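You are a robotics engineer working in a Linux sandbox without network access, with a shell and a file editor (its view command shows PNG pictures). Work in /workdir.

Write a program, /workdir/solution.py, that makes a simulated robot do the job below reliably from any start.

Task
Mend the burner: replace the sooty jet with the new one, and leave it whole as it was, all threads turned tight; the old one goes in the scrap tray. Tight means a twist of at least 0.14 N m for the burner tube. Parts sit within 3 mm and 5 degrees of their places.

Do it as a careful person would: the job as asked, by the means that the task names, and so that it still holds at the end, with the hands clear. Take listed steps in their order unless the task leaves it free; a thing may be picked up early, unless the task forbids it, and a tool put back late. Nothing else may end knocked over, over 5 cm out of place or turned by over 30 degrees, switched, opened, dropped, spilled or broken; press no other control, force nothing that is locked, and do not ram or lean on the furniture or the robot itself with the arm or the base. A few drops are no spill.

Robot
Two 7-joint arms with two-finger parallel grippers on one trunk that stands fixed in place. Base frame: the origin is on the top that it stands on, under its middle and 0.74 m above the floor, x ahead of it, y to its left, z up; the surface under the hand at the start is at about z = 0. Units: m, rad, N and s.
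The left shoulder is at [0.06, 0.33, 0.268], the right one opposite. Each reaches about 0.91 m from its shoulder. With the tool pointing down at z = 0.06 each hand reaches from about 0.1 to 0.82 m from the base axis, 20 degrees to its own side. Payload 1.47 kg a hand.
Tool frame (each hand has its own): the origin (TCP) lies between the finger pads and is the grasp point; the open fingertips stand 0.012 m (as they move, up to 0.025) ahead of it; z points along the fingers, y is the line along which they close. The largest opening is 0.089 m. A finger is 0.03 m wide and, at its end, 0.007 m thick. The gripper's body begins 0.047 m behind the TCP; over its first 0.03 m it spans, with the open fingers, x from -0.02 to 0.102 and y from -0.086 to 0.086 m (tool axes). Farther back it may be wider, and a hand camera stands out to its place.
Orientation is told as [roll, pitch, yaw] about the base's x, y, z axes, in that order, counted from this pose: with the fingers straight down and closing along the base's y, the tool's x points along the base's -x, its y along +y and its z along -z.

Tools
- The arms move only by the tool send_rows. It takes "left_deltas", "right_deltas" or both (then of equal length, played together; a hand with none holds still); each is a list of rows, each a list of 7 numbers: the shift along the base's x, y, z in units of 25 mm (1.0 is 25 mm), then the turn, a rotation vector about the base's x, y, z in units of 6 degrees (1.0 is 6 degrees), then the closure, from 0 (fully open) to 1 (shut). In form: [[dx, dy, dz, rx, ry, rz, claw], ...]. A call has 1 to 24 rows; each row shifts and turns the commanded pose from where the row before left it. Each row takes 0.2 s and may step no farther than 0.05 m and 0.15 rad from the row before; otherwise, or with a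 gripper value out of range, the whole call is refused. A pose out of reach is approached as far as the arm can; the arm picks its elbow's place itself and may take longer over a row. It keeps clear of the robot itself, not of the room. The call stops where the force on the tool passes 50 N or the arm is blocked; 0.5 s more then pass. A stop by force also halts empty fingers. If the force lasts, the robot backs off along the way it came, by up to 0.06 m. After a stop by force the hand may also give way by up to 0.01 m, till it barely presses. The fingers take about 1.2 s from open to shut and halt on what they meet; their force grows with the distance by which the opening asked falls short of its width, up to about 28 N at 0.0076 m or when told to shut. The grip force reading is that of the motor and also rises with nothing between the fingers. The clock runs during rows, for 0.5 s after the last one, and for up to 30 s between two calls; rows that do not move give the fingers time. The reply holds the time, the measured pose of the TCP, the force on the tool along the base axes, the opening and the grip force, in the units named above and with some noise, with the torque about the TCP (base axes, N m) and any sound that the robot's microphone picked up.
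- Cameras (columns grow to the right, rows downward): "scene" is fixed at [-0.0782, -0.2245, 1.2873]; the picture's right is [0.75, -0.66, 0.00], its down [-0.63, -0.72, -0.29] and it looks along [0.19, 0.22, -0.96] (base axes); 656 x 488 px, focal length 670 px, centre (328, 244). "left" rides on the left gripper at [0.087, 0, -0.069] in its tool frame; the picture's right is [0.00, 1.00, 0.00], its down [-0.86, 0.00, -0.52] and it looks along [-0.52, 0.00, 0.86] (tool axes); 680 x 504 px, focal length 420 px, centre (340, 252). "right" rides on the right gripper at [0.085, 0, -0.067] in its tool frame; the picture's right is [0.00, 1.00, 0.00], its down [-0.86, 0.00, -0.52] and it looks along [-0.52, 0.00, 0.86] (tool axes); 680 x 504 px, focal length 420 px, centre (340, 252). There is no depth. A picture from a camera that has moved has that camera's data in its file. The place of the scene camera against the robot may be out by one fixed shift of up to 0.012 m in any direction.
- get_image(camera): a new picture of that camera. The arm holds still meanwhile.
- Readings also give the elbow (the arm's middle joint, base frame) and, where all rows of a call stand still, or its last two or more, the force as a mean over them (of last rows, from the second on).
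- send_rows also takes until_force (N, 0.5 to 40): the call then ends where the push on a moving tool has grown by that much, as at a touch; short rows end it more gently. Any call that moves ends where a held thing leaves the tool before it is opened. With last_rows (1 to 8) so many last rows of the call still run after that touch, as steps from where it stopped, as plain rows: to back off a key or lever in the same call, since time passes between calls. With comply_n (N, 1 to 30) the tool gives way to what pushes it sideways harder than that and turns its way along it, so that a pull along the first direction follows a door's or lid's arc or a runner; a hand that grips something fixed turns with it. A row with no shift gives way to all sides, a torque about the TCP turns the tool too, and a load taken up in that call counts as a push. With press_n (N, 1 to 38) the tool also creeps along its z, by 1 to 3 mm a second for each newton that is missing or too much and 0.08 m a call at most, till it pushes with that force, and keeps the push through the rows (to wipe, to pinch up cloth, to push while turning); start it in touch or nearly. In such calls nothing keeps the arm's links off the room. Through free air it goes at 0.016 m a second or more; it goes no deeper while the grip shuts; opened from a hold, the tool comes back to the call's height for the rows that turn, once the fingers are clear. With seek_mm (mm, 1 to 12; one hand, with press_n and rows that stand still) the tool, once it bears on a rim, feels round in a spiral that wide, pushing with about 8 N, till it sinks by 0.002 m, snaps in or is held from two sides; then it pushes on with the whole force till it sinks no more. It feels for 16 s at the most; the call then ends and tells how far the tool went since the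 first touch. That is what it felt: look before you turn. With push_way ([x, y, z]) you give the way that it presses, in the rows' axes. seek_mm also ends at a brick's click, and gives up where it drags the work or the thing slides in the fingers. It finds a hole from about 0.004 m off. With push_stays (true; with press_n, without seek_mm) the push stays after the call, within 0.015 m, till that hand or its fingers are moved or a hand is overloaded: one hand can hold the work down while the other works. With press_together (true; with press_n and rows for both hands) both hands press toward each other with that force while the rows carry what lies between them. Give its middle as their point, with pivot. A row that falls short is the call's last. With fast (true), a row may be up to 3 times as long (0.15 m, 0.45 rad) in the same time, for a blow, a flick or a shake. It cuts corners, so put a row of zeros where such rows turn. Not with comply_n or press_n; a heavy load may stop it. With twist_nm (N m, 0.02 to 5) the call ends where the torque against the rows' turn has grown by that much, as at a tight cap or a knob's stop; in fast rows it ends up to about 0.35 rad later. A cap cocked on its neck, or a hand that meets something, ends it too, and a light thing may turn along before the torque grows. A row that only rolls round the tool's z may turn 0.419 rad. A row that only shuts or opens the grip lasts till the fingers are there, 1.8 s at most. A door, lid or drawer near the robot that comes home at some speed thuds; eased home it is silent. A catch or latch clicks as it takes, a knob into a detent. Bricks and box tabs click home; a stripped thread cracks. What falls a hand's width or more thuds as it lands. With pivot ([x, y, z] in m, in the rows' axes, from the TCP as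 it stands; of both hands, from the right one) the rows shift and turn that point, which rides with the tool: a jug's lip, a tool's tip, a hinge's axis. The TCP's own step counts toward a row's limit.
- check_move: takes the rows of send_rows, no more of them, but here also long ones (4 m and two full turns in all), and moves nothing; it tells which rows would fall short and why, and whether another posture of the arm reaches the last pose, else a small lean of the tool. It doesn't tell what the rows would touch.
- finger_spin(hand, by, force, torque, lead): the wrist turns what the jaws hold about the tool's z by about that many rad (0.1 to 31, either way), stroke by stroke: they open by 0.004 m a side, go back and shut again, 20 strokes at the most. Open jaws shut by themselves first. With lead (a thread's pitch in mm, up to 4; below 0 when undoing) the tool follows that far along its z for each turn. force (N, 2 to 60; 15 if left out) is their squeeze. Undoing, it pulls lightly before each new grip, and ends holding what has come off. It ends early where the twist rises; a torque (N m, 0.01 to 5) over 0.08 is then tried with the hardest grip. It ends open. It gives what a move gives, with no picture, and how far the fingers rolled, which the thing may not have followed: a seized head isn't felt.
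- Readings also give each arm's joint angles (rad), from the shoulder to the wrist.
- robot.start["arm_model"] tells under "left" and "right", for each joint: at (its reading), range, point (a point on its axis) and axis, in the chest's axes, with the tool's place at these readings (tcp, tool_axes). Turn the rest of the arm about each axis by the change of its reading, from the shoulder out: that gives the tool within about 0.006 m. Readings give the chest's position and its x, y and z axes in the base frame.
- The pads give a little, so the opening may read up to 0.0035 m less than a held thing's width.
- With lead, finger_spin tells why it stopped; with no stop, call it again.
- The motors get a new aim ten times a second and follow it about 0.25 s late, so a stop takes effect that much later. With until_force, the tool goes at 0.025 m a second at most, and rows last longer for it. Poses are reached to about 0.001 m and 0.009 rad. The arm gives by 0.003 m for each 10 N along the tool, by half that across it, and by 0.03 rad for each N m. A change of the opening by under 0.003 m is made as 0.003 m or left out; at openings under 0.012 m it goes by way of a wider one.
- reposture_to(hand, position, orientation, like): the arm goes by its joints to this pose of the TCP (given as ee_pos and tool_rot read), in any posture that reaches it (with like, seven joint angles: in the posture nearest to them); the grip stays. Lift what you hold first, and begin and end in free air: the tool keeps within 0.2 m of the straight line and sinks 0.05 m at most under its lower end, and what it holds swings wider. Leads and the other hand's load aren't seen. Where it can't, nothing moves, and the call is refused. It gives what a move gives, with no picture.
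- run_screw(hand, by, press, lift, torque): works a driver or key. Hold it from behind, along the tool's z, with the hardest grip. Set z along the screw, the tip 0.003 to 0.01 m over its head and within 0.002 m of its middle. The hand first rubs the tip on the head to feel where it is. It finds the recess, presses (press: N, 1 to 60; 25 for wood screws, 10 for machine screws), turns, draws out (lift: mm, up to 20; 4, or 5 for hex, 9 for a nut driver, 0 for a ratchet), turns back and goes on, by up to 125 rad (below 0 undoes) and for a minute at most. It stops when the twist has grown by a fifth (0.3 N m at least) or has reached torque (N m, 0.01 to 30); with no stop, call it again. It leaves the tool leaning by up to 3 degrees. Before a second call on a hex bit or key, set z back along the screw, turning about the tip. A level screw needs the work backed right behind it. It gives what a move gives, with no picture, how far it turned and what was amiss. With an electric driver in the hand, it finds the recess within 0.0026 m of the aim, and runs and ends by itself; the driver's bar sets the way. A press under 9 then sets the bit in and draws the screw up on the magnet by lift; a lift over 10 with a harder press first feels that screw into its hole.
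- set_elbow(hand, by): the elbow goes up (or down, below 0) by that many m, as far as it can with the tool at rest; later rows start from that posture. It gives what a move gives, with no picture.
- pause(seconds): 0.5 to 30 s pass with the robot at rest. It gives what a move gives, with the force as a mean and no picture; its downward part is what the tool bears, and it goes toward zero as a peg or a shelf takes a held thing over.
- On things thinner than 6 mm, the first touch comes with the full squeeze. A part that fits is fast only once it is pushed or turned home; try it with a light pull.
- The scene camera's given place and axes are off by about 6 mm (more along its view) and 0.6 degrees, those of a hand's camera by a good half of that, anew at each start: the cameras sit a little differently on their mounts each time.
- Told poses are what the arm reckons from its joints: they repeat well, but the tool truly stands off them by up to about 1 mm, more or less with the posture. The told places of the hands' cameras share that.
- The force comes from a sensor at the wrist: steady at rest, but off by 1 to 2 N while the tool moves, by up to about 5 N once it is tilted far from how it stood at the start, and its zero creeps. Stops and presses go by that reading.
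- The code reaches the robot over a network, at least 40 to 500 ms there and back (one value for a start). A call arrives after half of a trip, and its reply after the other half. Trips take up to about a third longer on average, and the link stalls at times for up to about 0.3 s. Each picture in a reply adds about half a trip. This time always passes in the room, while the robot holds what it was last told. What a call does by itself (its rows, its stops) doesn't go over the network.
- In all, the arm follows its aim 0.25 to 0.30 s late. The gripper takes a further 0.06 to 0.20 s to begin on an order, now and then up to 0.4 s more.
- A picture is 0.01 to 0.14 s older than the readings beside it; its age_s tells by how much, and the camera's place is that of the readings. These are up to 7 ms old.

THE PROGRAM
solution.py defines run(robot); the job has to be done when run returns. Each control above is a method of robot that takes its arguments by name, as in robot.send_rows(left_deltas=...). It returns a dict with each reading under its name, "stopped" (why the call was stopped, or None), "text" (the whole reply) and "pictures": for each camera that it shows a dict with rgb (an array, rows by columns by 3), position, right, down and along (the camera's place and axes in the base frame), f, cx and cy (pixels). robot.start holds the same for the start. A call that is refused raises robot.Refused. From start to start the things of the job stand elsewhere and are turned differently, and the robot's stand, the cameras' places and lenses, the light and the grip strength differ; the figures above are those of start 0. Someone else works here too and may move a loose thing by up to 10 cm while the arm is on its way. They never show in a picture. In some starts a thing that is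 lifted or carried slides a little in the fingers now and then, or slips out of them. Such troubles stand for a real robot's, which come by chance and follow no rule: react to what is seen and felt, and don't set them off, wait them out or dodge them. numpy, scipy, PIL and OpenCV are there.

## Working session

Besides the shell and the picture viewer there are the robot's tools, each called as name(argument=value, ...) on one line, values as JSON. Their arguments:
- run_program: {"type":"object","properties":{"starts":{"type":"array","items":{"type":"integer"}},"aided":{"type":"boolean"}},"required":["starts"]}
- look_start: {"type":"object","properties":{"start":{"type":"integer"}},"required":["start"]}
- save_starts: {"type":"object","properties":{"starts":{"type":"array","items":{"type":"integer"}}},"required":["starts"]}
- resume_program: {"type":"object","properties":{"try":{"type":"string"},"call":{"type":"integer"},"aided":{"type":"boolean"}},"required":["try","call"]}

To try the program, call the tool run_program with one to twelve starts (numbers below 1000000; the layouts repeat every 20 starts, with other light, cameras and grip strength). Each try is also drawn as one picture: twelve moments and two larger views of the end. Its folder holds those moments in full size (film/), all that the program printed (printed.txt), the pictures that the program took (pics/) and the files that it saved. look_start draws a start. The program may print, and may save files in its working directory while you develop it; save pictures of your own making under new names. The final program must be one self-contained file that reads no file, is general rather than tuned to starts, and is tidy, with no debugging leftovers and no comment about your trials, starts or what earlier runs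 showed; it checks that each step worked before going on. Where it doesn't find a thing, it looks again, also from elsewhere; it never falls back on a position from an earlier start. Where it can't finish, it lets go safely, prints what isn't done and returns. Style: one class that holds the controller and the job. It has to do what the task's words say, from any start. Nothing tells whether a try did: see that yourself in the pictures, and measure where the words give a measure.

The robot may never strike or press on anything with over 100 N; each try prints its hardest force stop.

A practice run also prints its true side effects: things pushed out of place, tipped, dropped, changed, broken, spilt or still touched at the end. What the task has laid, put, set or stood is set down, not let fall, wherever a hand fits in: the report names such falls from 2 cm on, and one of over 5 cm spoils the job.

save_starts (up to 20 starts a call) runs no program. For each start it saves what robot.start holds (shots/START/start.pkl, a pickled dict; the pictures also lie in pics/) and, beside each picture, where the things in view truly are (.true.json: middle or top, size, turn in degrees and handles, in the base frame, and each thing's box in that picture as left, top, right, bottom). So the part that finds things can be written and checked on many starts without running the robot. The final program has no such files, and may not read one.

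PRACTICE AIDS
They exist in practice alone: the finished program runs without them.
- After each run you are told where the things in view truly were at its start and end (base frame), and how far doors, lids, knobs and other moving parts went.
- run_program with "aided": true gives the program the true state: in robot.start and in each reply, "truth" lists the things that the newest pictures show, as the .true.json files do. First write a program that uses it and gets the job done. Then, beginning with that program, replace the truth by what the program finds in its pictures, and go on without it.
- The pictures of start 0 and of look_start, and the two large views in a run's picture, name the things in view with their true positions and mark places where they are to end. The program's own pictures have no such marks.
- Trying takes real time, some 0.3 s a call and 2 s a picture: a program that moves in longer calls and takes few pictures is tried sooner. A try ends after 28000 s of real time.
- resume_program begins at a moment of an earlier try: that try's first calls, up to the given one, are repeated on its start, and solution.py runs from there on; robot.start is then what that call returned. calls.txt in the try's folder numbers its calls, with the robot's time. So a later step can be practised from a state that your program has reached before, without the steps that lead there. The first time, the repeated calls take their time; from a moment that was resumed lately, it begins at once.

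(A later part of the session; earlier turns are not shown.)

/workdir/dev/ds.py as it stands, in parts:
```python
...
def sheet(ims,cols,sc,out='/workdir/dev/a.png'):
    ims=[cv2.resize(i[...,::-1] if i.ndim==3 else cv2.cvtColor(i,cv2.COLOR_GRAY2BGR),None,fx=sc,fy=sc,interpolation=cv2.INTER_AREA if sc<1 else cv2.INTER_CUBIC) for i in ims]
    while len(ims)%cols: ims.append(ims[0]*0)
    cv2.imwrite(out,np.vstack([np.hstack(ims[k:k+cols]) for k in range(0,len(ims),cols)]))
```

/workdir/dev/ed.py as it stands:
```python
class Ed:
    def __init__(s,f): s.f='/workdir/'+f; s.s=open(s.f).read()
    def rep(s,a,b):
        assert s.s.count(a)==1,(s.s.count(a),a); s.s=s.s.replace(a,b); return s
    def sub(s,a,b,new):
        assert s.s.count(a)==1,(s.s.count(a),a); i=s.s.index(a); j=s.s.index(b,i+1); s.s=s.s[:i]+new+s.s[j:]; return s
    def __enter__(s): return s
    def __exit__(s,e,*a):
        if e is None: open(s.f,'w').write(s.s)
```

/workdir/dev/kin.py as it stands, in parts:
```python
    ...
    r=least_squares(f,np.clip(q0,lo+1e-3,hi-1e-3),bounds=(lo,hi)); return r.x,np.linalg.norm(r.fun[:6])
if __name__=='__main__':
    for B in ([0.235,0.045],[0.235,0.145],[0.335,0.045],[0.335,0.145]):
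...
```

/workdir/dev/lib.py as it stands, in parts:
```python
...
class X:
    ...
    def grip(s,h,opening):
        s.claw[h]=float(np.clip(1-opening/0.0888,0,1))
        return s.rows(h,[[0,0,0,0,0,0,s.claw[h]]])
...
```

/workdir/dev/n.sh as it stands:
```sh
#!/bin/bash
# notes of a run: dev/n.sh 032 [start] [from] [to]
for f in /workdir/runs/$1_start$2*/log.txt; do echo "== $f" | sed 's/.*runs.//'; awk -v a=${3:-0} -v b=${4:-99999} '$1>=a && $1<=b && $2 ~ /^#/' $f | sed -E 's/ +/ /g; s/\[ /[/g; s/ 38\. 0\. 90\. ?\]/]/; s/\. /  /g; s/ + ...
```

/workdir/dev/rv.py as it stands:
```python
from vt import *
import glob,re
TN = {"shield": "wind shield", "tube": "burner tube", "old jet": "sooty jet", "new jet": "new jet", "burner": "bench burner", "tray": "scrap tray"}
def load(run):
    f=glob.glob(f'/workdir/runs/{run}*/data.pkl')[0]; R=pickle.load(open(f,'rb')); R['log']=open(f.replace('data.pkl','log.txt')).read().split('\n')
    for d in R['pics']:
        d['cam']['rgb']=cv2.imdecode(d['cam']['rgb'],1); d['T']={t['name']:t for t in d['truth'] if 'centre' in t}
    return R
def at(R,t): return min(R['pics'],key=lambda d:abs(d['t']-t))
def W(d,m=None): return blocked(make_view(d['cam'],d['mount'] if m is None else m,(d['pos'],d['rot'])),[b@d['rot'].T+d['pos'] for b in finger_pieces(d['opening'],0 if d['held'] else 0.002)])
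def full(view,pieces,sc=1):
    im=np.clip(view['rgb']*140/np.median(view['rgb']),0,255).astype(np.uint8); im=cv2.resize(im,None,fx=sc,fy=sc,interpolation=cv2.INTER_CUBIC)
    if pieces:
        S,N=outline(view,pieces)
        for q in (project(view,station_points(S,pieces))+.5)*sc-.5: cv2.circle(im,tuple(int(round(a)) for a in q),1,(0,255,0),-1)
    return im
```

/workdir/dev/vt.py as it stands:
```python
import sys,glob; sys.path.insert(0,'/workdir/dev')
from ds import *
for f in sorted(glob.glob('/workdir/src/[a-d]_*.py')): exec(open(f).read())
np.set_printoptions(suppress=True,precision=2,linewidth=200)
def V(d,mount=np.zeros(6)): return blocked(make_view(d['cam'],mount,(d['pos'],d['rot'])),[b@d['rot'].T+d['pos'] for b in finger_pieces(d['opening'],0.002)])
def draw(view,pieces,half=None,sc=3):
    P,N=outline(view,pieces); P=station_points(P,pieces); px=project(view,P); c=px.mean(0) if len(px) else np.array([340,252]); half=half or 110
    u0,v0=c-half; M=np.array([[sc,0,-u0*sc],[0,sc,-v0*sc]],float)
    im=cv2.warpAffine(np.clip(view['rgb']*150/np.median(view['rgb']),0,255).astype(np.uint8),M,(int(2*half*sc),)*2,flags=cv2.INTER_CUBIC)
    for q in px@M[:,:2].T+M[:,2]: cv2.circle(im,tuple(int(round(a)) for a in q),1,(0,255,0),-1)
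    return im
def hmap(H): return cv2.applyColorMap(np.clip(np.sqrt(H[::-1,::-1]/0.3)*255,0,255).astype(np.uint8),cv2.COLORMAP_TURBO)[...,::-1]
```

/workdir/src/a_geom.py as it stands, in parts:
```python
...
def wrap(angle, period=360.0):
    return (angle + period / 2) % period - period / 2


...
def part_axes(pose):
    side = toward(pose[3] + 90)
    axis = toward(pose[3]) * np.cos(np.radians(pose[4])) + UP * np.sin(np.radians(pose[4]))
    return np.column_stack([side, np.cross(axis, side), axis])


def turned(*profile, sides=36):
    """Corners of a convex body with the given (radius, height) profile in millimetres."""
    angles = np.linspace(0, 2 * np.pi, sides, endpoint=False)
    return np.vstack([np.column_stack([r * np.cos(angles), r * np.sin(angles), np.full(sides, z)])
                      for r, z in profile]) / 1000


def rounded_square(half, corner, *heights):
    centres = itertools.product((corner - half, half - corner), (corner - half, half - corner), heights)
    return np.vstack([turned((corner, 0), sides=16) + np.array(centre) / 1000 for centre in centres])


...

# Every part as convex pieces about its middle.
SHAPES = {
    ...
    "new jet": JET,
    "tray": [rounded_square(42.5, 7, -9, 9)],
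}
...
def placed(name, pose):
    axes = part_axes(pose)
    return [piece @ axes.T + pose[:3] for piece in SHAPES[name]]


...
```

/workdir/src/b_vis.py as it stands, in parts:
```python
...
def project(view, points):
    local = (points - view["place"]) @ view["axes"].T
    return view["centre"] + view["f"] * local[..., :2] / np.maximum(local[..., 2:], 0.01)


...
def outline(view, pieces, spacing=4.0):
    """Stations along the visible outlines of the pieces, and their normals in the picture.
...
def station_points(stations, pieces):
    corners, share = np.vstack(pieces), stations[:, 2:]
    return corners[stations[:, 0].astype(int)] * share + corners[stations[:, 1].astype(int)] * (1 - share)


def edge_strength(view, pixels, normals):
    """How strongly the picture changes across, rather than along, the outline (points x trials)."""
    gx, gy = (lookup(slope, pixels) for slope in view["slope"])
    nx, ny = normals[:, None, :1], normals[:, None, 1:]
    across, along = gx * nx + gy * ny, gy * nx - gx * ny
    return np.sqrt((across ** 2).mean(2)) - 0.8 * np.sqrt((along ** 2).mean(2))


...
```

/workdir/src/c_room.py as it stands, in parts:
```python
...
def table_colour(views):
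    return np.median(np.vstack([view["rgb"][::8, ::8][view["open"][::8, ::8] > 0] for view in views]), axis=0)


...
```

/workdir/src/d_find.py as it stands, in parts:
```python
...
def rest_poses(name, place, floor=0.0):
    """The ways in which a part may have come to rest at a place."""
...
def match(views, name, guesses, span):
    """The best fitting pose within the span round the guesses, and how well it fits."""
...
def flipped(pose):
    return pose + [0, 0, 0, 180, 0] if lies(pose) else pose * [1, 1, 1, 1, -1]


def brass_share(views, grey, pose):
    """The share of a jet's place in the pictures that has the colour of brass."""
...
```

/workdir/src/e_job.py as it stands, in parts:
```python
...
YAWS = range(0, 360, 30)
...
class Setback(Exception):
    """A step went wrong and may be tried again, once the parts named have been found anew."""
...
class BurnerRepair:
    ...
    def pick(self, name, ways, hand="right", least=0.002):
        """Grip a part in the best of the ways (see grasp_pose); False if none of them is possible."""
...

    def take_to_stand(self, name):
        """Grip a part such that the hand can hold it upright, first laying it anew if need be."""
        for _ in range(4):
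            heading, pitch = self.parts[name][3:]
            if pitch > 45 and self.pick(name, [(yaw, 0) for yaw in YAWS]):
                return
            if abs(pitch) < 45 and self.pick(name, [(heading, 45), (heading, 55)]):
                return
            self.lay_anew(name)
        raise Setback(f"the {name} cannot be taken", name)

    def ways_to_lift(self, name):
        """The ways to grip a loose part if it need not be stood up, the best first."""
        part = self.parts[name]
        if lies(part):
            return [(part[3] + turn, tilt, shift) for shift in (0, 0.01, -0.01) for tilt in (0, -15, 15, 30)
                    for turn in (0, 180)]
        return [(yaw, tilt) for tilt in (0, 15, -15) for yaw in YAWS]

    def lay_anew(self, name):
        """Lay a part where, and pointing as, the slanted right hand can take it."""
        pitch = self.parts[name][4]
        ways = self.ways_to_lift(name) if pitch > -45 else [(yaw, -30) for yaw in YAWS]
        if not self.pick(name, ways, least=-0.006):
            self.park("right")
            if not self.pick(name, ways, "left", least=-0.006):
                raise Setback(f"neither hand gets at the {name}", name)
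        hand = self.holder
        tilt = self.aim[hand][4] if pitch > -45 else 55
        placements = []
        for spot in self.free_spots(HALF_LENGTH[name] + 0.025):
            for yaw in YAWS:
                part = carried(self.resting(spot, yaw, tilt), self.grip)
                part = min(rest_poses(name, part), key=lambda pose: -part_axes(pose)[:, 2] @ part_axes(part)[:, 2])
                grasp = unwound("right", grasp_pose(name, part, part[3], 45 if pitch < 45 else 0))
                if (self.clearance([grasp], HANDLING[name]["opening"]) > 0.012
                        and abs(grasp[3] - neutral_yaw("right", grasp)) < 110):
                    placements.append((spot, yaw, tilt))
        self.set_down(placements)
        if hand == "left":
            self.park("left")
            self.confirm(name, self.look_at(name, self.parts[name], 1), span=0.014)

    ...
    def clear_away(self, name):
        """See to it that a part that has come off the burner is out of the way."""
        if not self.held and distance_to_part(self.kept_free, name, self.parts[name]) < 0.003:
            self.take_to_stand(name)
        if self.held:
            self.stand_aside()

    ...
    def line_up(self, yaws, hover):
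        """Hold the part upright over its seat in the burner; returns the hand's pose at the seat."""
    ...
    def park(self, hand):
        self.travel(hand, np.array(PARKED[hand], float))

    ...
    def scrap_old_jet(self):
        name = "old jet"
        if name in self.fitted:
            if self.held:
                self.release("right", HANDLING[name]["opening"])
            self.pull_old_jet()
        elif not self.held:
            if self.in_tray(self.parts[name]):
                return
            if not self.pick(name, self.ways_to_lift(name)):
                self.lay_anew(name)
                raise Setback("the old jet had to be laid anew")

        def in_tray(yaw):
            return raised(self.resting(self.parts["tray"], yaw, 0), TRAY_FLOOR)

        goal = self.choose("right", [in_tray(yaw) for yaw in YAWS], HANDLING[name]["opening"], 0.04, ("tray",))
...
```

```bash
cd /workdir; cat > dev/x.py <<'EOF'
from ed import Ed
with Ed('src/e_job.py') as e:
    e.sub('''    def take_to_stand(self, name):''','''    def ways_to_lift''','''    def take_to_stand(self, name):
        """Grip a part such that the right hand can hold it upright, first laying it anew if need be."""
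        for _ in range(4):
            heading, pitch = self.parts[name][3:]
            if not self.held and pitch > -45:
                self.pick(name, [(yaw, 0) for yaw in YAWS] if pitch > 45 else [(heading, 45), (heading, 55)])
            if self.held and self.holder == "right" and 38 < self.grip[2] < 110:
                return
            self.lay_anew(name)
        raise Setback(f"the {name} cannot be taken", name)

''')
    e.sub('''        pitch = self.parts[name][4]
        ways = self.ways_to_lift(name) if''','''        placements = []''','''        pitch = self.parts[name][4]
        ways = self.ways_to_lift(name) if pitch > -45 else [(yaw, -30) for yaw in YAWS]
        if not self.held and not self.pick(name, ways, least=-0.006):
            self.park("right")
            if not self.pick(name, ways, "left", least=-0.006):
                raise Setback(f"neither hand gets at the {name}", name)
        hand, tilt = self.holder, min(wrap(self.grip[2] - 90 * (pitch > 45), 180), 55)
''')
    e.rep('''        if not self.held:
            self.take_to_stand(name)
        seat = self.line_up(range''','''        self.take_to_stand(name)
        seat = self.line_up(range''')
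EOF
cd dev && python x.py && cd .. && dev/n.sh 035 116 | grep -n -i "tray"; cat dev/t4.py
```

```text
5: 184.9 # confirm tray [265.4 313.1 9 0.4 90 ] q=0.56 err [0.4 8.1 0 ] y-90 t0
6: 191.4 # in tray old jet [267.6 312.8 18 0 90 ] q=0.38 err [0.6 1.8 -1 ] y-91 t0
from rv import *
import sys
runs=sys.argv[1:]
D=ds('030'); F=pickle.load(open('F030.pkl','rb'))
items=[]; M=[]
for r in runs:
    R=load(r); P=[d for d in R['pics'] if 'bench burner' in d['T'] and not d['held'] and d['fitted']]
    cnt={}
    for d in P:
        c=np.array(d['T']['bench burner']['centre']); top=d['fitted'][-1]
        v=W(d); px=project(v,c)
        if np.linalg.norm(c-v['place'])<0.36 and 40<px[0]<640 and 40<px[1]<400 and cnt.get(top,0)<12:
            cnt[top]=cnt.get(top,0)+1; items.append((len(M),v,c,top))
    M.append(F[116] if r=='031' else P[-1]['mount'].copy())
for s,L in D.items():
    for d in L[5:9]:
        if 'bench burner' in d['T']: items.append((len(M),V(d),np.array(d['T']['bench burner']['centre']),'shield'))
    M.append(F[s].copy())
M=np.array(M); U=np.zeros((len(M),4))
def mt(i,u): t=np.array([u[0],u[1],0]); return M[i]+np.r_[np.cross(FINGERTIPS_IN_CAMERA,t),t]
names='rf zf0 zf rb zb0 zb1 rt rc zc0 zc1 rn zn0 zn rs zs0 zs1 ri'.split()
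p0=np.array([52,0,12,38.2,16,55,33,24.5,62,64,10.3,64,76,27.4,58,160,26.4]); p=p0.copy()
def PC(p,c,top):
    rf,zf0,zf,rb,zb0,zb1,rt,rc,zc0,zc1,rn,zn0,zn,rs,zs0,zs1,ri=p
    pc=[turned((rf,zf0),(rf,zf)),turned((rb,zb0),(rb,zb1),(rt,58)),turned((rc,zc0),(rc,zc1)),turned((rn,zn0),(rn,zn))]
    o=c*[1,1,0]
    if top=='shield': return [x+o for x in pc[:2]+[turned((rs,zs0),(rs,zs1)),turned((ri,zs1))]],[]
    n=3 if top=='tube' else 4
    occ=placed(top,seated(top,c))
    return [x+o for x in pc[:n]],occ+[x+[0,0,.005] for x in occ]
def strongest(view,points,normals,reach):
    steps=np.arange(-reach-1,reach+1.5,1.0); st=edge_strength(view,project(view,points)[:,None]+steps[:,None]*normals[:,None],normals)
    b,h,a=st[:,:-2],st[:,1:-1],st[:,2:]; m=np.where((h>=b)&(h>a),h,0); k=m.argmax(1); r=np.arange(len(k))
    bend=(b-2*h+a)[r,k]; return steps[1:-1][k]+np.clip(.5*(b-a)[r,k]/np.minimum(bend,-1e-6),-.5,.5),np.clip((m[r,k]-.008)/.03,0,1)
for it,reach in enumerate((4,4,3,3,3,3,2,2,2)):
    T=[]
    for i,v,c,top in items:
        correct_view(v,mt(i,U[i])); cc=c+np.r_[U[i,2:]/1000,0]; pc,occ=PC(p,cc,top); S,N=outline(blocked(v,occ),pc)
        pts=station_points(S,pc); o,w=(strongest if it<3 else nearest_edges)(v,pts,N,reach); T.append((i,v,c,top,S,N,(project(v,pts)*N).sum(1)+o,w,o,pc))
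    def f(x):
        r=[]; pp=x[:len(p)]; uu=x[len(p):].reshape(-1,4); cache={}
        for i,v,c,top,S,N,g,w,o,_ in T:
            if top not in cache: cache[top]=PC(pp,np.zeros(3),top)[0]
            correct_view(v,mt(i,uu[i])); e=w*((project(v,station_points(S,cache[top])+c*[1,1,0]+np.r_[uu[i,2:]/1000,0])*N).sum(1)-g); r.append(e/np.sqrt(np.hypot(1,e/.7)))
        return np.concatenate(r+[(pp-p0)*1.5,(uu/[3,3,.3,.3]).ravel()])
    x=least_squares(f,np.r_[p,U.ravel()],max_nfev=4).x; p=x[:len(p)]; U=x[len(p):].reshape(-1,4)
print({t:round(float(np.mean([(e[7]*np.exp(-(e[8]/1.5)**2)).mean() for e in T if e[3]==t])),2) for t in set(e[3] for e in T)},dict(zip(names,p.round(1).tolist())))
print(U.T)
ims=[]
for k in (0,5,18,30,38,50):
    i,v,c,top,S,N,g,w,o,pc=T[k]; ims.append(draw(v,pc,half=125,sc=2))
sheet(ims,3,1)
```

```bash
cd /workdir/dev; cat > t11.py <<'EOF'
from rv import *
R=load('035'); ims=[]
for t in (184.9,191.4):
    d=at(R,t); v=W(d); T=d['T']['scrap tray']; print(T)
    p=np.r_[T['centre'],T['yaw'],90]; ims.append(full(v,placed('tray',p)))
sheet(ims,2,1.3)
EOF
python t11.py
```

```text
{'name': 'scrap tray', 'centre': [0.265, 0.305, 0.009], 'size': [0.085, 0.085, 0.018], 'yaw': -90.0, 'tilt': 0, 'foot_top_z': [0.0, 0.018]}
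{'name': 'scrap tray', 'centre': [0.265, 0.306, 0.009], 'size': [0.085, 0.085, 0.018], 'yaw': -90.0, 'tilt': 0, 'foot_top_z': [0.0, 0.018]}
```

View /workdir/dev/a.png

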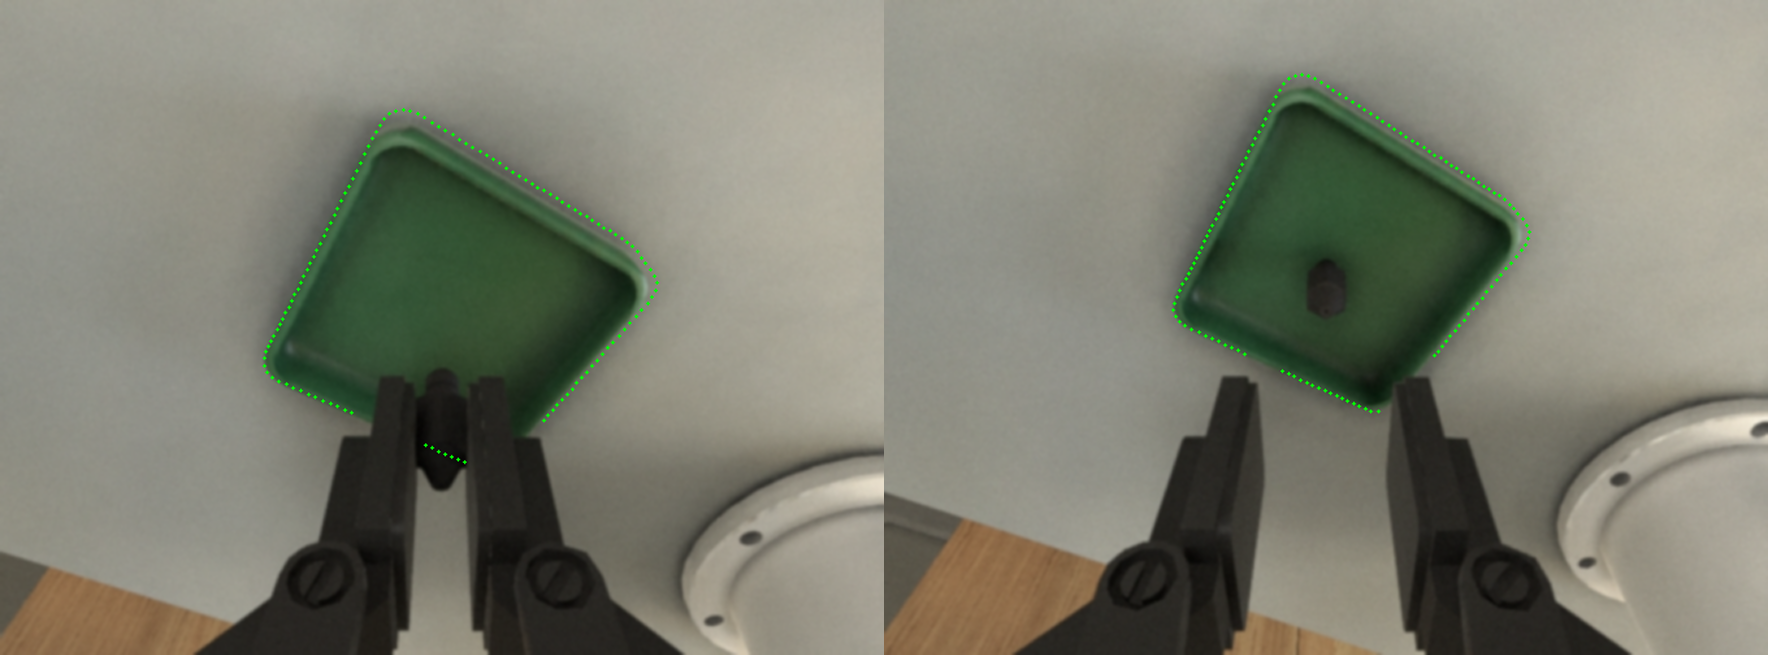

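```bash
cd /workdir/dev; cat > t12.py <<'EOF'
from rv import *
import sys
D=ds('030'); F=pickle.load(open('F030.pkl','rb'))
RR={r:load(r) for r in ('032_start103','032_start116','033','034','035')}
def gather(tn,maxd,ok=lambda d,t:True):
    out=[]
    for s,L in D.items():
        for d in L:
            if tn in d['T']: out.append((V(d,F[s]),d['T'][tn]))
    for R in RR.values():
        for d in R['pics']:
            if tn in d['T'] and not d['held'] and ok(d,d['T'][tn]): out.append((W(d,R['pics'][-1]['mount']),d['T'][tn]))
    res=[]
    for v,t in out:
        c=np.array(t['centre']); px=project(v,c)
        if np.linalg.norm(c-v['place'])<maxd and 60<px[0]<620 and 50<px[1]<300: res.append((v,t))
    return res
def strongest(view,points,normals,reach):
    steps=np.arange(-reach-1,reach+1.5,1.0); st=edge_strength(view,project(view,points)[:,None]+steps[:,None]*normals[:,None],normals)
    b,h,a=st[:,:-2],st[:,1:-1],st[:,2:]; m=np.where((h>=b)&(h>a),h,0); k=m.argmax(1); r=np.arange(len(k))
    bend=(b-2*h+a)[r,k]; return steps[1:-1][k]+np.clip(.5*(b-a)[r,k]/np.minimum(bend,-1e-6),-.5,.5),np.clip((m[r,k]-.008)/.03,0,1)
def shapefit(items,PC,p0,names,reaches=(5,4,3,3,2,2,2),wt=1.0,sh=.4):
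    p=np.array(p0,float); p0=p.copy(); U=np.zeros((len(items),3))
    def pl(pc,pose,u):
        pose=pose+[u[0]/1000,u[1]/1000,0,u[2],0]; A=part_axes(pose); return [x@A.T+pose[:3] for x in pc]
    for it,reach in enumerate(reaches):
        T=[]
        for (v,pose),u in zip(items,U):
            pc=pl(PC(p),pose,u); S,N=outline(v,pc,2); pts=station_points(S,pc); o,w=(strongest if it<2 else nearest_edges)(v,pts,N,reach); T.append((v,pose,S,N,(project(v,pts)*N).sum(1)+o,w,o,pc))
        def f(x):
            pc=PC(x[:len(p)]); uu=x[len(p):].reshape(-1,3); r=[]
            for (v,pose,S,N,g,w,o,_),u in zip(T,uu):
                e=w*((project(v,station_points(S,pl(pc,pose,u)))*N).sum(1)-g); r.append(e/np.sqrt(np.hypot(1,e/.7)))
            return np.concatenate(r+[(x[:len(p)]-p0)*wt,(uu/[sh,sh,1]).ravel()])
        x=least_squares(f,np.r_[p,U.ravel()],max_nfev=4).x; p=x[:len(p)]; U=x[len(p):].reshape(-1,3)
    print(len(items),'q',np.percentile([(e[5]*np.exp(-(e[6]/1.5)**2)).mean() for e in T],[0,50,100]),dict(zip(names.split(),p.round(1).tolist())),U.std(0))
    return T
if __name__=='__main__':
    it=[(v,np.r_[t['centre'],t['yaw'],90]) for v,t in gather('scrap tray',0.42)][::2]
    def PC(p): return [np.vstack([rounded_square(p[0],p[1],9),rounded_square(p[2],p[3],-9)]),rounded_square(p[4],p[5],9.01)]
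    T=shapefit(it,PC,[42,7,38.5,5,39,5],'top ct bot cb in ci')
    sheet([draw(t[0],t[-1],half=120,sc=2) for t in T[::max(1,len(T)//6)][:6]],3,1)
EOF
python t12.py
```

```text
bash:  5033 Killed                     python t12.py
```

View /workdir/dev/a.png

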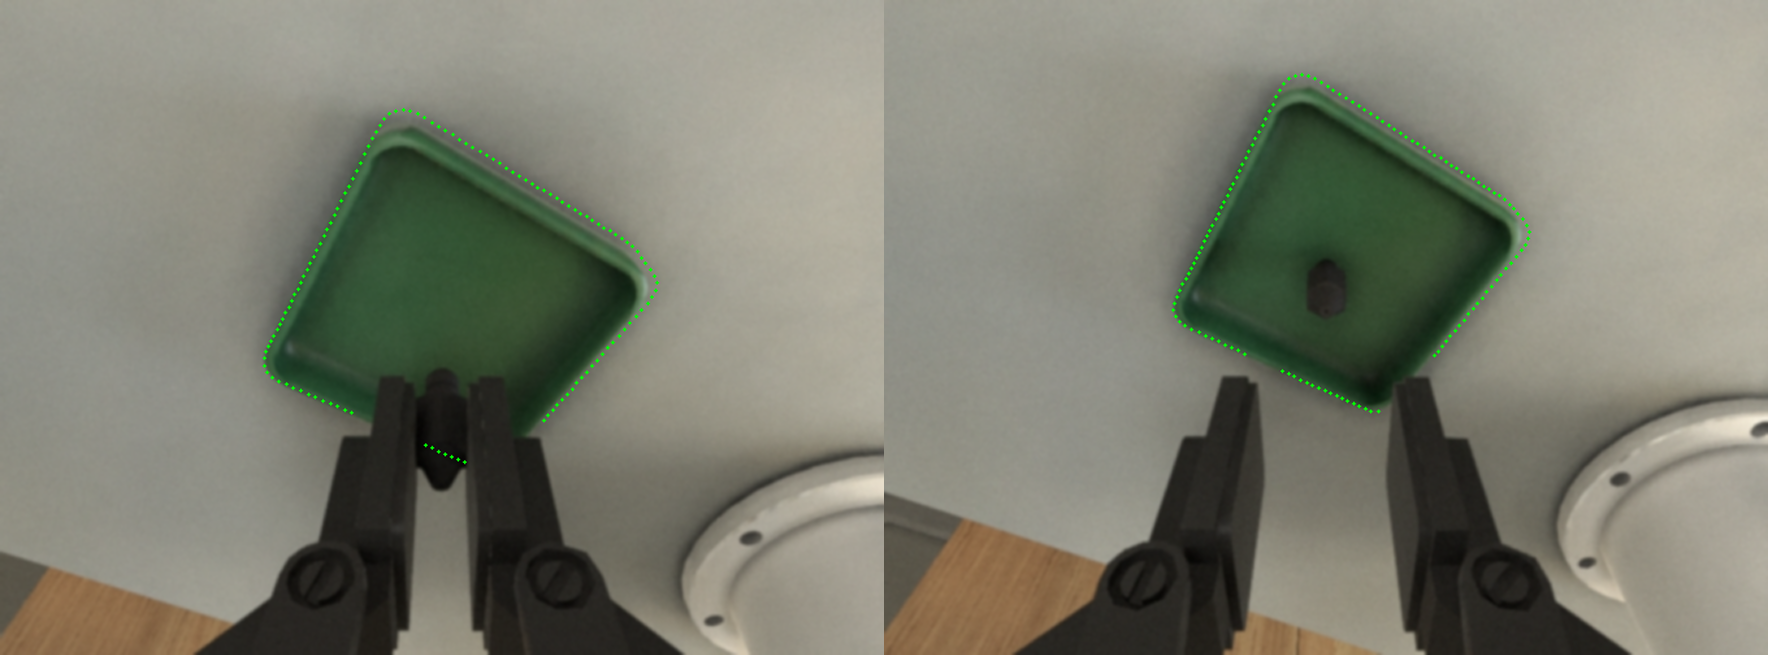

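```bash
cd /workdir/dev; free -m | head -2; python - <<'EOF'
s=open('t12.py').read()
a=s.index('def gather'); b=s.index('def strongest')
s=s[:a]+'''def gather(tn,maxd,ok=lambda d,t:True,n=30):
    out=[]
    for s,L in D.items():
        out+=[(d,F[s],V) for d in L if tn in d['T'] and ok(d,d['T'][tn])]
    for R in RR.values():
        out+=[(d,R['pics'][-1]['mount'],W) for d in R['pics'] if tn in d['T'] and not d['held'] and ok(d,d['T'][tn])]
    res=[]
    for d,m,mk in out:
        c=d['cam']; l=np.array([c['right'],c['down'],c['along']])@(np.array(d['T'][tn]['centre'])-c['position']); px=np.array([c['cx'],c['cy']])+c['f']*l[:2]/l[2]
        if np.linalg.norm(l)<maxd and 60<px[0]<620 and 50<px[1]<300: res.append((d,m,mk))
    res=res[::max(1,-(-len(res)//n))]
    return [(mk(d,m),d['T'][tn]) for d,m,mk in res]
'''+s[b:]
s=s.replace("0.42)][::2]","0.45)]")
open('t12.py','w').write(s)
EOF
python t12.py
```

```text
               total        used        free      shared  buff/cache   available
Mem:            3984         264        3810          13          67        3719
25 q [0.62 0.83 0.98] {'top': 40.2, 'ct': 7.4, 'bot': 39.0, 'cb': 4.8, 'in': 40.0, 'ci': 8.7} [0.64 0.92 0.15]
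```

View /workdir/dev/a.png

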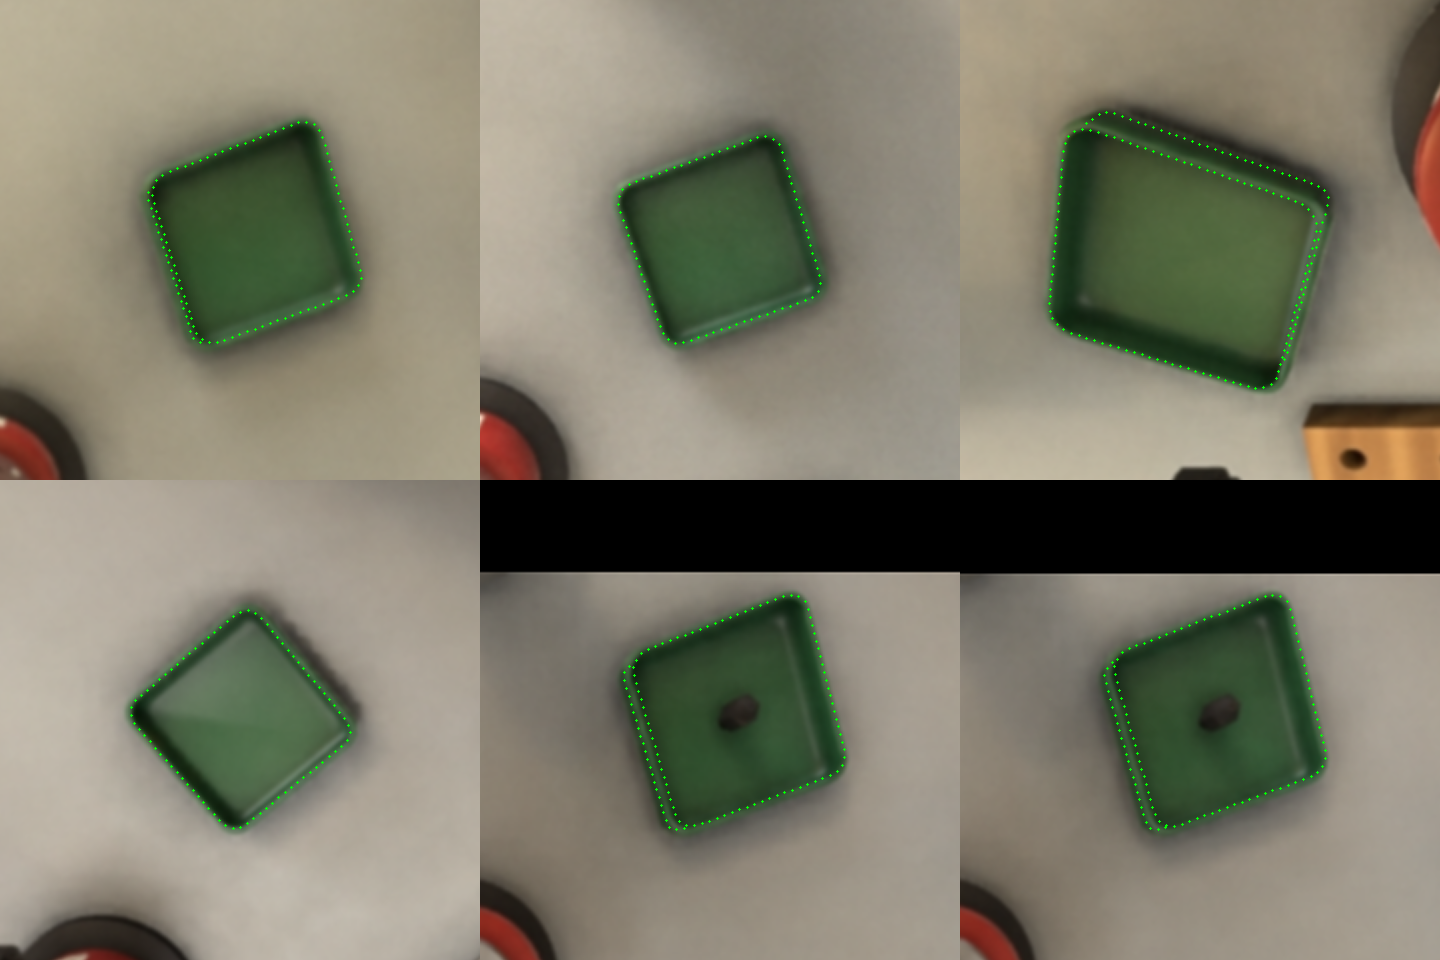

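```bash
cd /workdir/dev; cat > t13.py <<'EOF'
from t12 import *
it=[]
for v,t in gather('new jet',0.27,lambda d,t:t['centre'][2]<0.008,n=30):
    c=np.array(t['centre']); g=table_colour([v]); best=[]
    p,q=match([v],'new jet',rest_poses('new jet',c)[:-1],0.002)
    print(t['centre'],t['size'],t['yaw'],t['tilt'],p[3].round(),round(q,2),((p[:3]-c)*1000).round(1))
    it.append((v,np.r_[c,p[3:]]))
def PC(p): return [turned((p[0],p[1]),(p[2],p[3]),(p[2],p[4])),turned((p[5],p[4]),(p[5],p[6]),sides=6),turned((p[7],p[6]),(p[8],p[9]))]
T=shapefit(it,PC,[2.6,-15,3.6,-13.5,-5,6.9,6.5,5.5,2,15],'r0 z0 r1 z1 z2 rh z3 rc rt z4',reaches=(3,3,2,2,2))
sheet([draw(t[0],t[-1],half=45,sc=5) for t in T[::max(1,len(T)//8)][:8]],4,1)
EOF
python t13.py
```

```text
[0.343, -0.051, 0.006] [0.012, 0.014, 0.03] -127.0 90 127.0 0.58 [-1.4 -1.   0. ]
[0.245, 0.173, 0.006] [0.012, 0.014, 0.03] 110.0 90 5.0 0.54 [-0.3 -0.3  0. ]
[0.245, 0.173, 0.006] [0.012, 0.014, 0.03] 110.0 90 5.0 0.57 [ 0.7 -0.5  0. ]
[0.208, 0.053, 0.006] [0.012, 0.014, 0.03] -87.0 90 168.0 0.58 [-0.1  0.5  0. ]
[0.208, 0.053, 0.006] [0.012, 0.014, 0.03] -87.0 90 166.0 0.47 [1.5 0.4 0. ]
[0.381, -0.052, 0.006] [0.012, 0.014, 0.03] 107.0 90 2.0 0.59 [ 1.  -0.5  0. ]
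[0.381, -0.053, 0.006] [0.012, 0.014, 0.03] 110.0 90 2.0 0.62 [-0.9 -0.4  0. ]
[0.381, -0.053, 0.006] [0.012, 0.014, 0.03] 110.0 90 1.0 0.6 [ 0.9 -0.2  0. ]
[0.221, -0.048, 0.006] [0.012, 0.014, 0.03] -104.0 90 152.0 0.41 [-1.5  2.4  0. ]
[0.221, -0.048, 0.006] [0.012, 0.014, 0.03] -104.0 90 151.0 0.58 [ 0.4 -0.5  0. ]
10 q [0.59 0.79 0.9 ] {'r0': 2.9, 'z0': -15.1, 'r1': 3.9, 'z1': -13.0, 'z2': -5.0, 'rh': 6.9, 'z3': 8.1, 'rc': 5.3, 'rt': 1.8, 'z4': 14.9} [0.73 0.65 0.32]
```

View /workdir/dev/a.png

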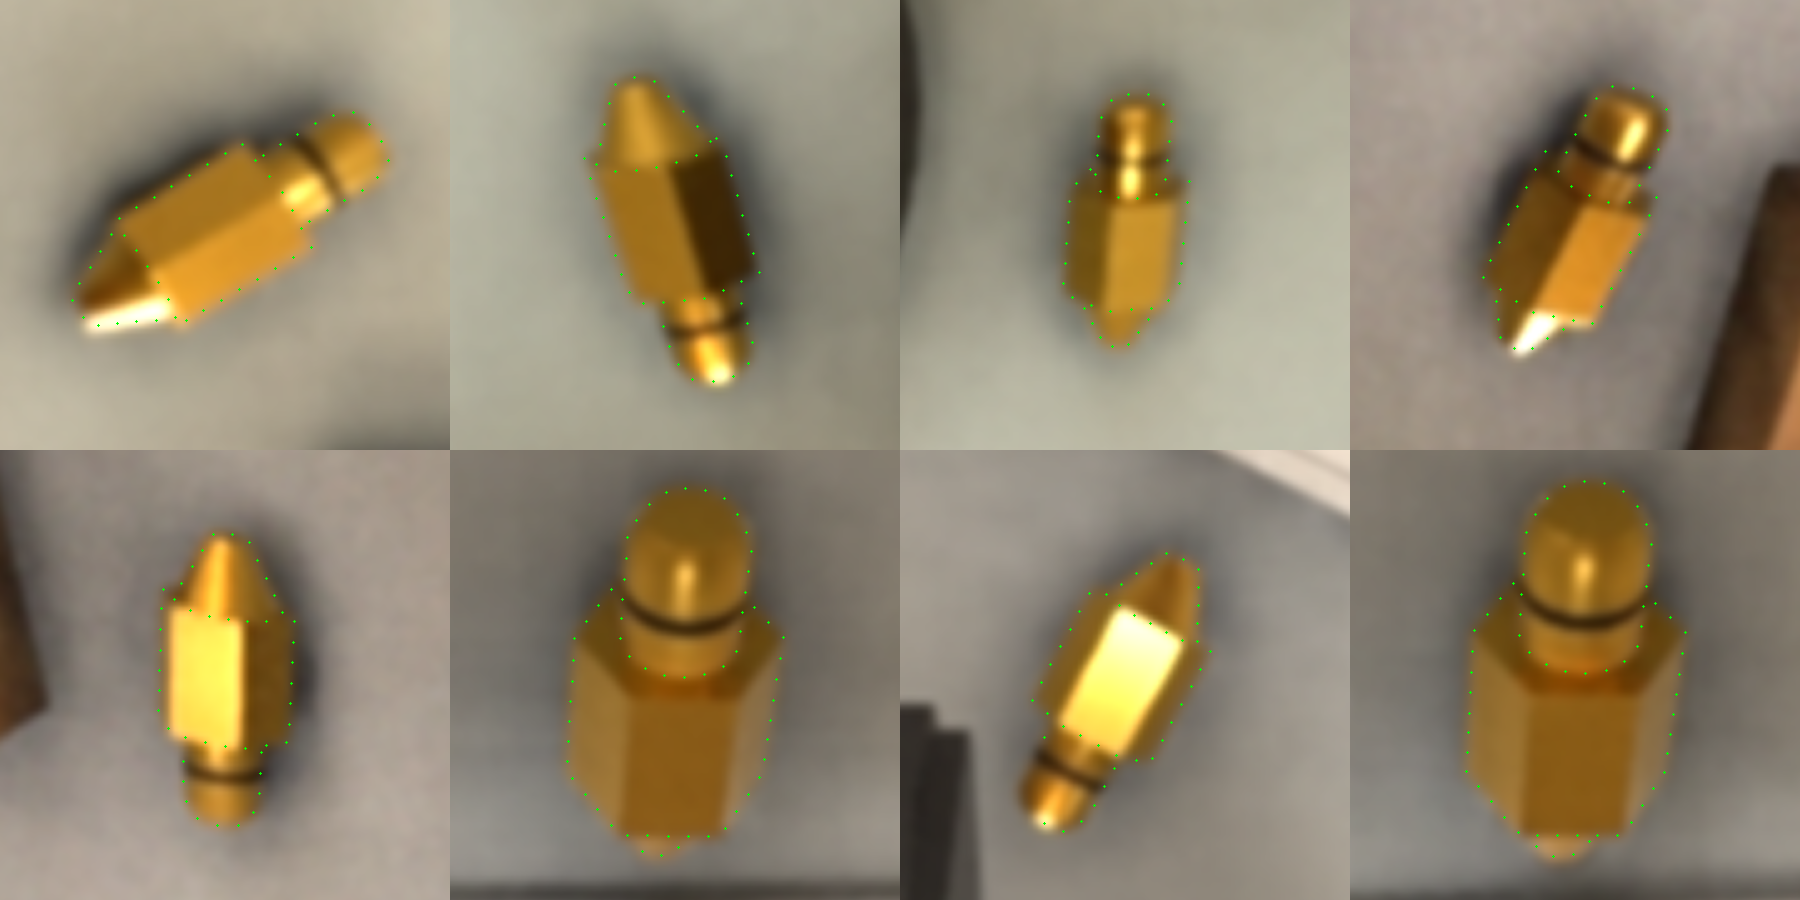

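```bash
cd /workdir/dev; cat > x.py <<'EOF'
from ed import Ed
with Ed('src/a_geom.py') as e:
    e.sub('JET = [','# Every part','''JET = [turned((2.9, -15), (3.9, -13.3), (3.9, -5)), turned((6.9, -5), (6.9, 8), sides=6), turned((5.3, 8), (1.8, 15))]

''')
    e.rep('"tray": [rounded_square(42.5, 7, -9, 9)],','"tray": [np.vstack([rounded_square(39, 5, -9), rounded_square(40.8, 7.5, 9)]), rounded_square(40, 8.5, 9)],')
    e.rep('def rounded_square(half, corner, *heights):','def rounded_square(half, corner, height):')
    e.rep('(corner - half, half - corner), heights)','(corner - half, half - corner), [height])')
EOF
python x.py; cat > t13.py <<'EOF'
from t12 import *
for v,t in gather('new jet',0.33,lambda d,t:t['centre'][2]<0.008,n=30):
    c=np.array(t['centre']); g=table_colour([v]); h=-105-t['yaw']
    p,q=match([v],'new jet',rest_poses('new jet',c)[:-1],0.004); e=[match([v],'new jet',[x],0.003) for x in (p,flipped(p))]
    print(t['yaw'],p[3].round(),round(np.linalg.norm(c-v['place']),2),((p[:3]-c)*1000).round(1),[round(x[1],2) for x in e],[round(float(brass_share([v],g,x[0])),2) for x in e])
it=[(v,np.r_[t['centre'],0,90]) for v,t in gather('burner tube',0.27,lambda d,t:t['tilt']==0 and 'shield' not in d.get('fitted',['shield']),n=16)]
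def PC(p): return [turned((p[0],p[1]),(p[0],p[2])),turned((p[3],p[2]),(p[3],p[4])),turned((p[5],p[4]),(p[5],p[6]))]
T=shapefit(it,PC,[15.9,-40,-22,12.2,26,14.6,40],'r0 z0 z1 r1 z2 r2 z3',reaches=(4,3,2,2,2))
sheet([draw(t[0],t[-1],half=110,sc=2) for t in T[::max(1,len(T)//8)][:8]],4,1)
EOF
python t13.py
```

```text
-127.0 126.0 0.29 [-0.7 -0.7  0. ] [np.float64(0.59), np.float64(0.47)] [0.71, 0.65]
-127.0 127.0 0.23 [-1.4 -1.   0. ] [np.float64(0.68), np.float64(0.44)] [0.89, 0.85]
-127.0 153.0 0.32 [2.3 1.9 0. ] [np.float64(0.39), np.float64(0.33)] [0.0, 0.0]
110.0 4.0 0.3 [ 0.6 -0.2  0. ] [np.float64(0.57), np.float64(0.44)] [0.85, 0.8]
110.0 5.0 0.23 [-0.1 -0.2  0. ] [np.float64(0.63), np.float64(0.44)] [0.85, 0.76]
110.0 5.0 0.26 [ 0.5 -0.5  0. ] [np.float64(0.66), np.float64(0.44)] [0.83, 0.77]
-87.0 167.0 0.24 [-0.1  0.5  0. ] [np.float64(0.67), np.float64(0.33)] [0.83, 0.63]
-87.0 166.0 0.25 [1.4 0.4 0. ] [np.float64(0.5), np.float64(0.34)] [0.92, 0.83]
81.0 337.0 0.33 [-0.2 -0.6  0. ] [np.float64(0.61), np.float64(0.43)] [0.87, 0.83]
-11.0 235.0 0.31 [ 2.6 -0.1  0. ] [np.float64(0.38), np.float64(0.31)] [0.31, 0.3]
-11.0 243.0 0.29 [2.1 0.3 0. ] [np.float64(0.45), np.float64(0.34)] [0.86, 0.75]
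107.0 2.0 0.29 [ 0.2 -1.   0. ] [np.float64(0.56), np.float64(0.38)] [0.86, 0.78]
107.0 2.0 0.29 [ 0.3 -1.1  0. ] [np.float64(0.57), np.float64(0.32)] [0.85, 0.79]
110.0 2.0 0.3 [-0. -1.  0.] [np.float64(0.55), np.float64(0.41)] [0.86, 0.78]
110.0 2.0 0.29 [ 0.1 -0.9  0. ] [np.float64(0.58), np.float64(0.36)] [0.85, 0.72]
110.0 2.0 0.22 [-0.8 -0.4  0. ] [np.float64(0.72), np.float64(0.52)] [0.74, 0.7]
-104.0 151.0 0.21 [-0.3  1.7  0. ] [np.float64(0.55), np.float64(0.33)] [0.89, 0.79]
6 q [0.73 0.77 0.8 ] {'r0': 15.5, 'z0': -38.9, 'z1': -19.9, 'r1': 12.2, 'z2': 23.8, 'r2': 14.0, 'z3': 41.1} [0.2  0.61 0.26]
```

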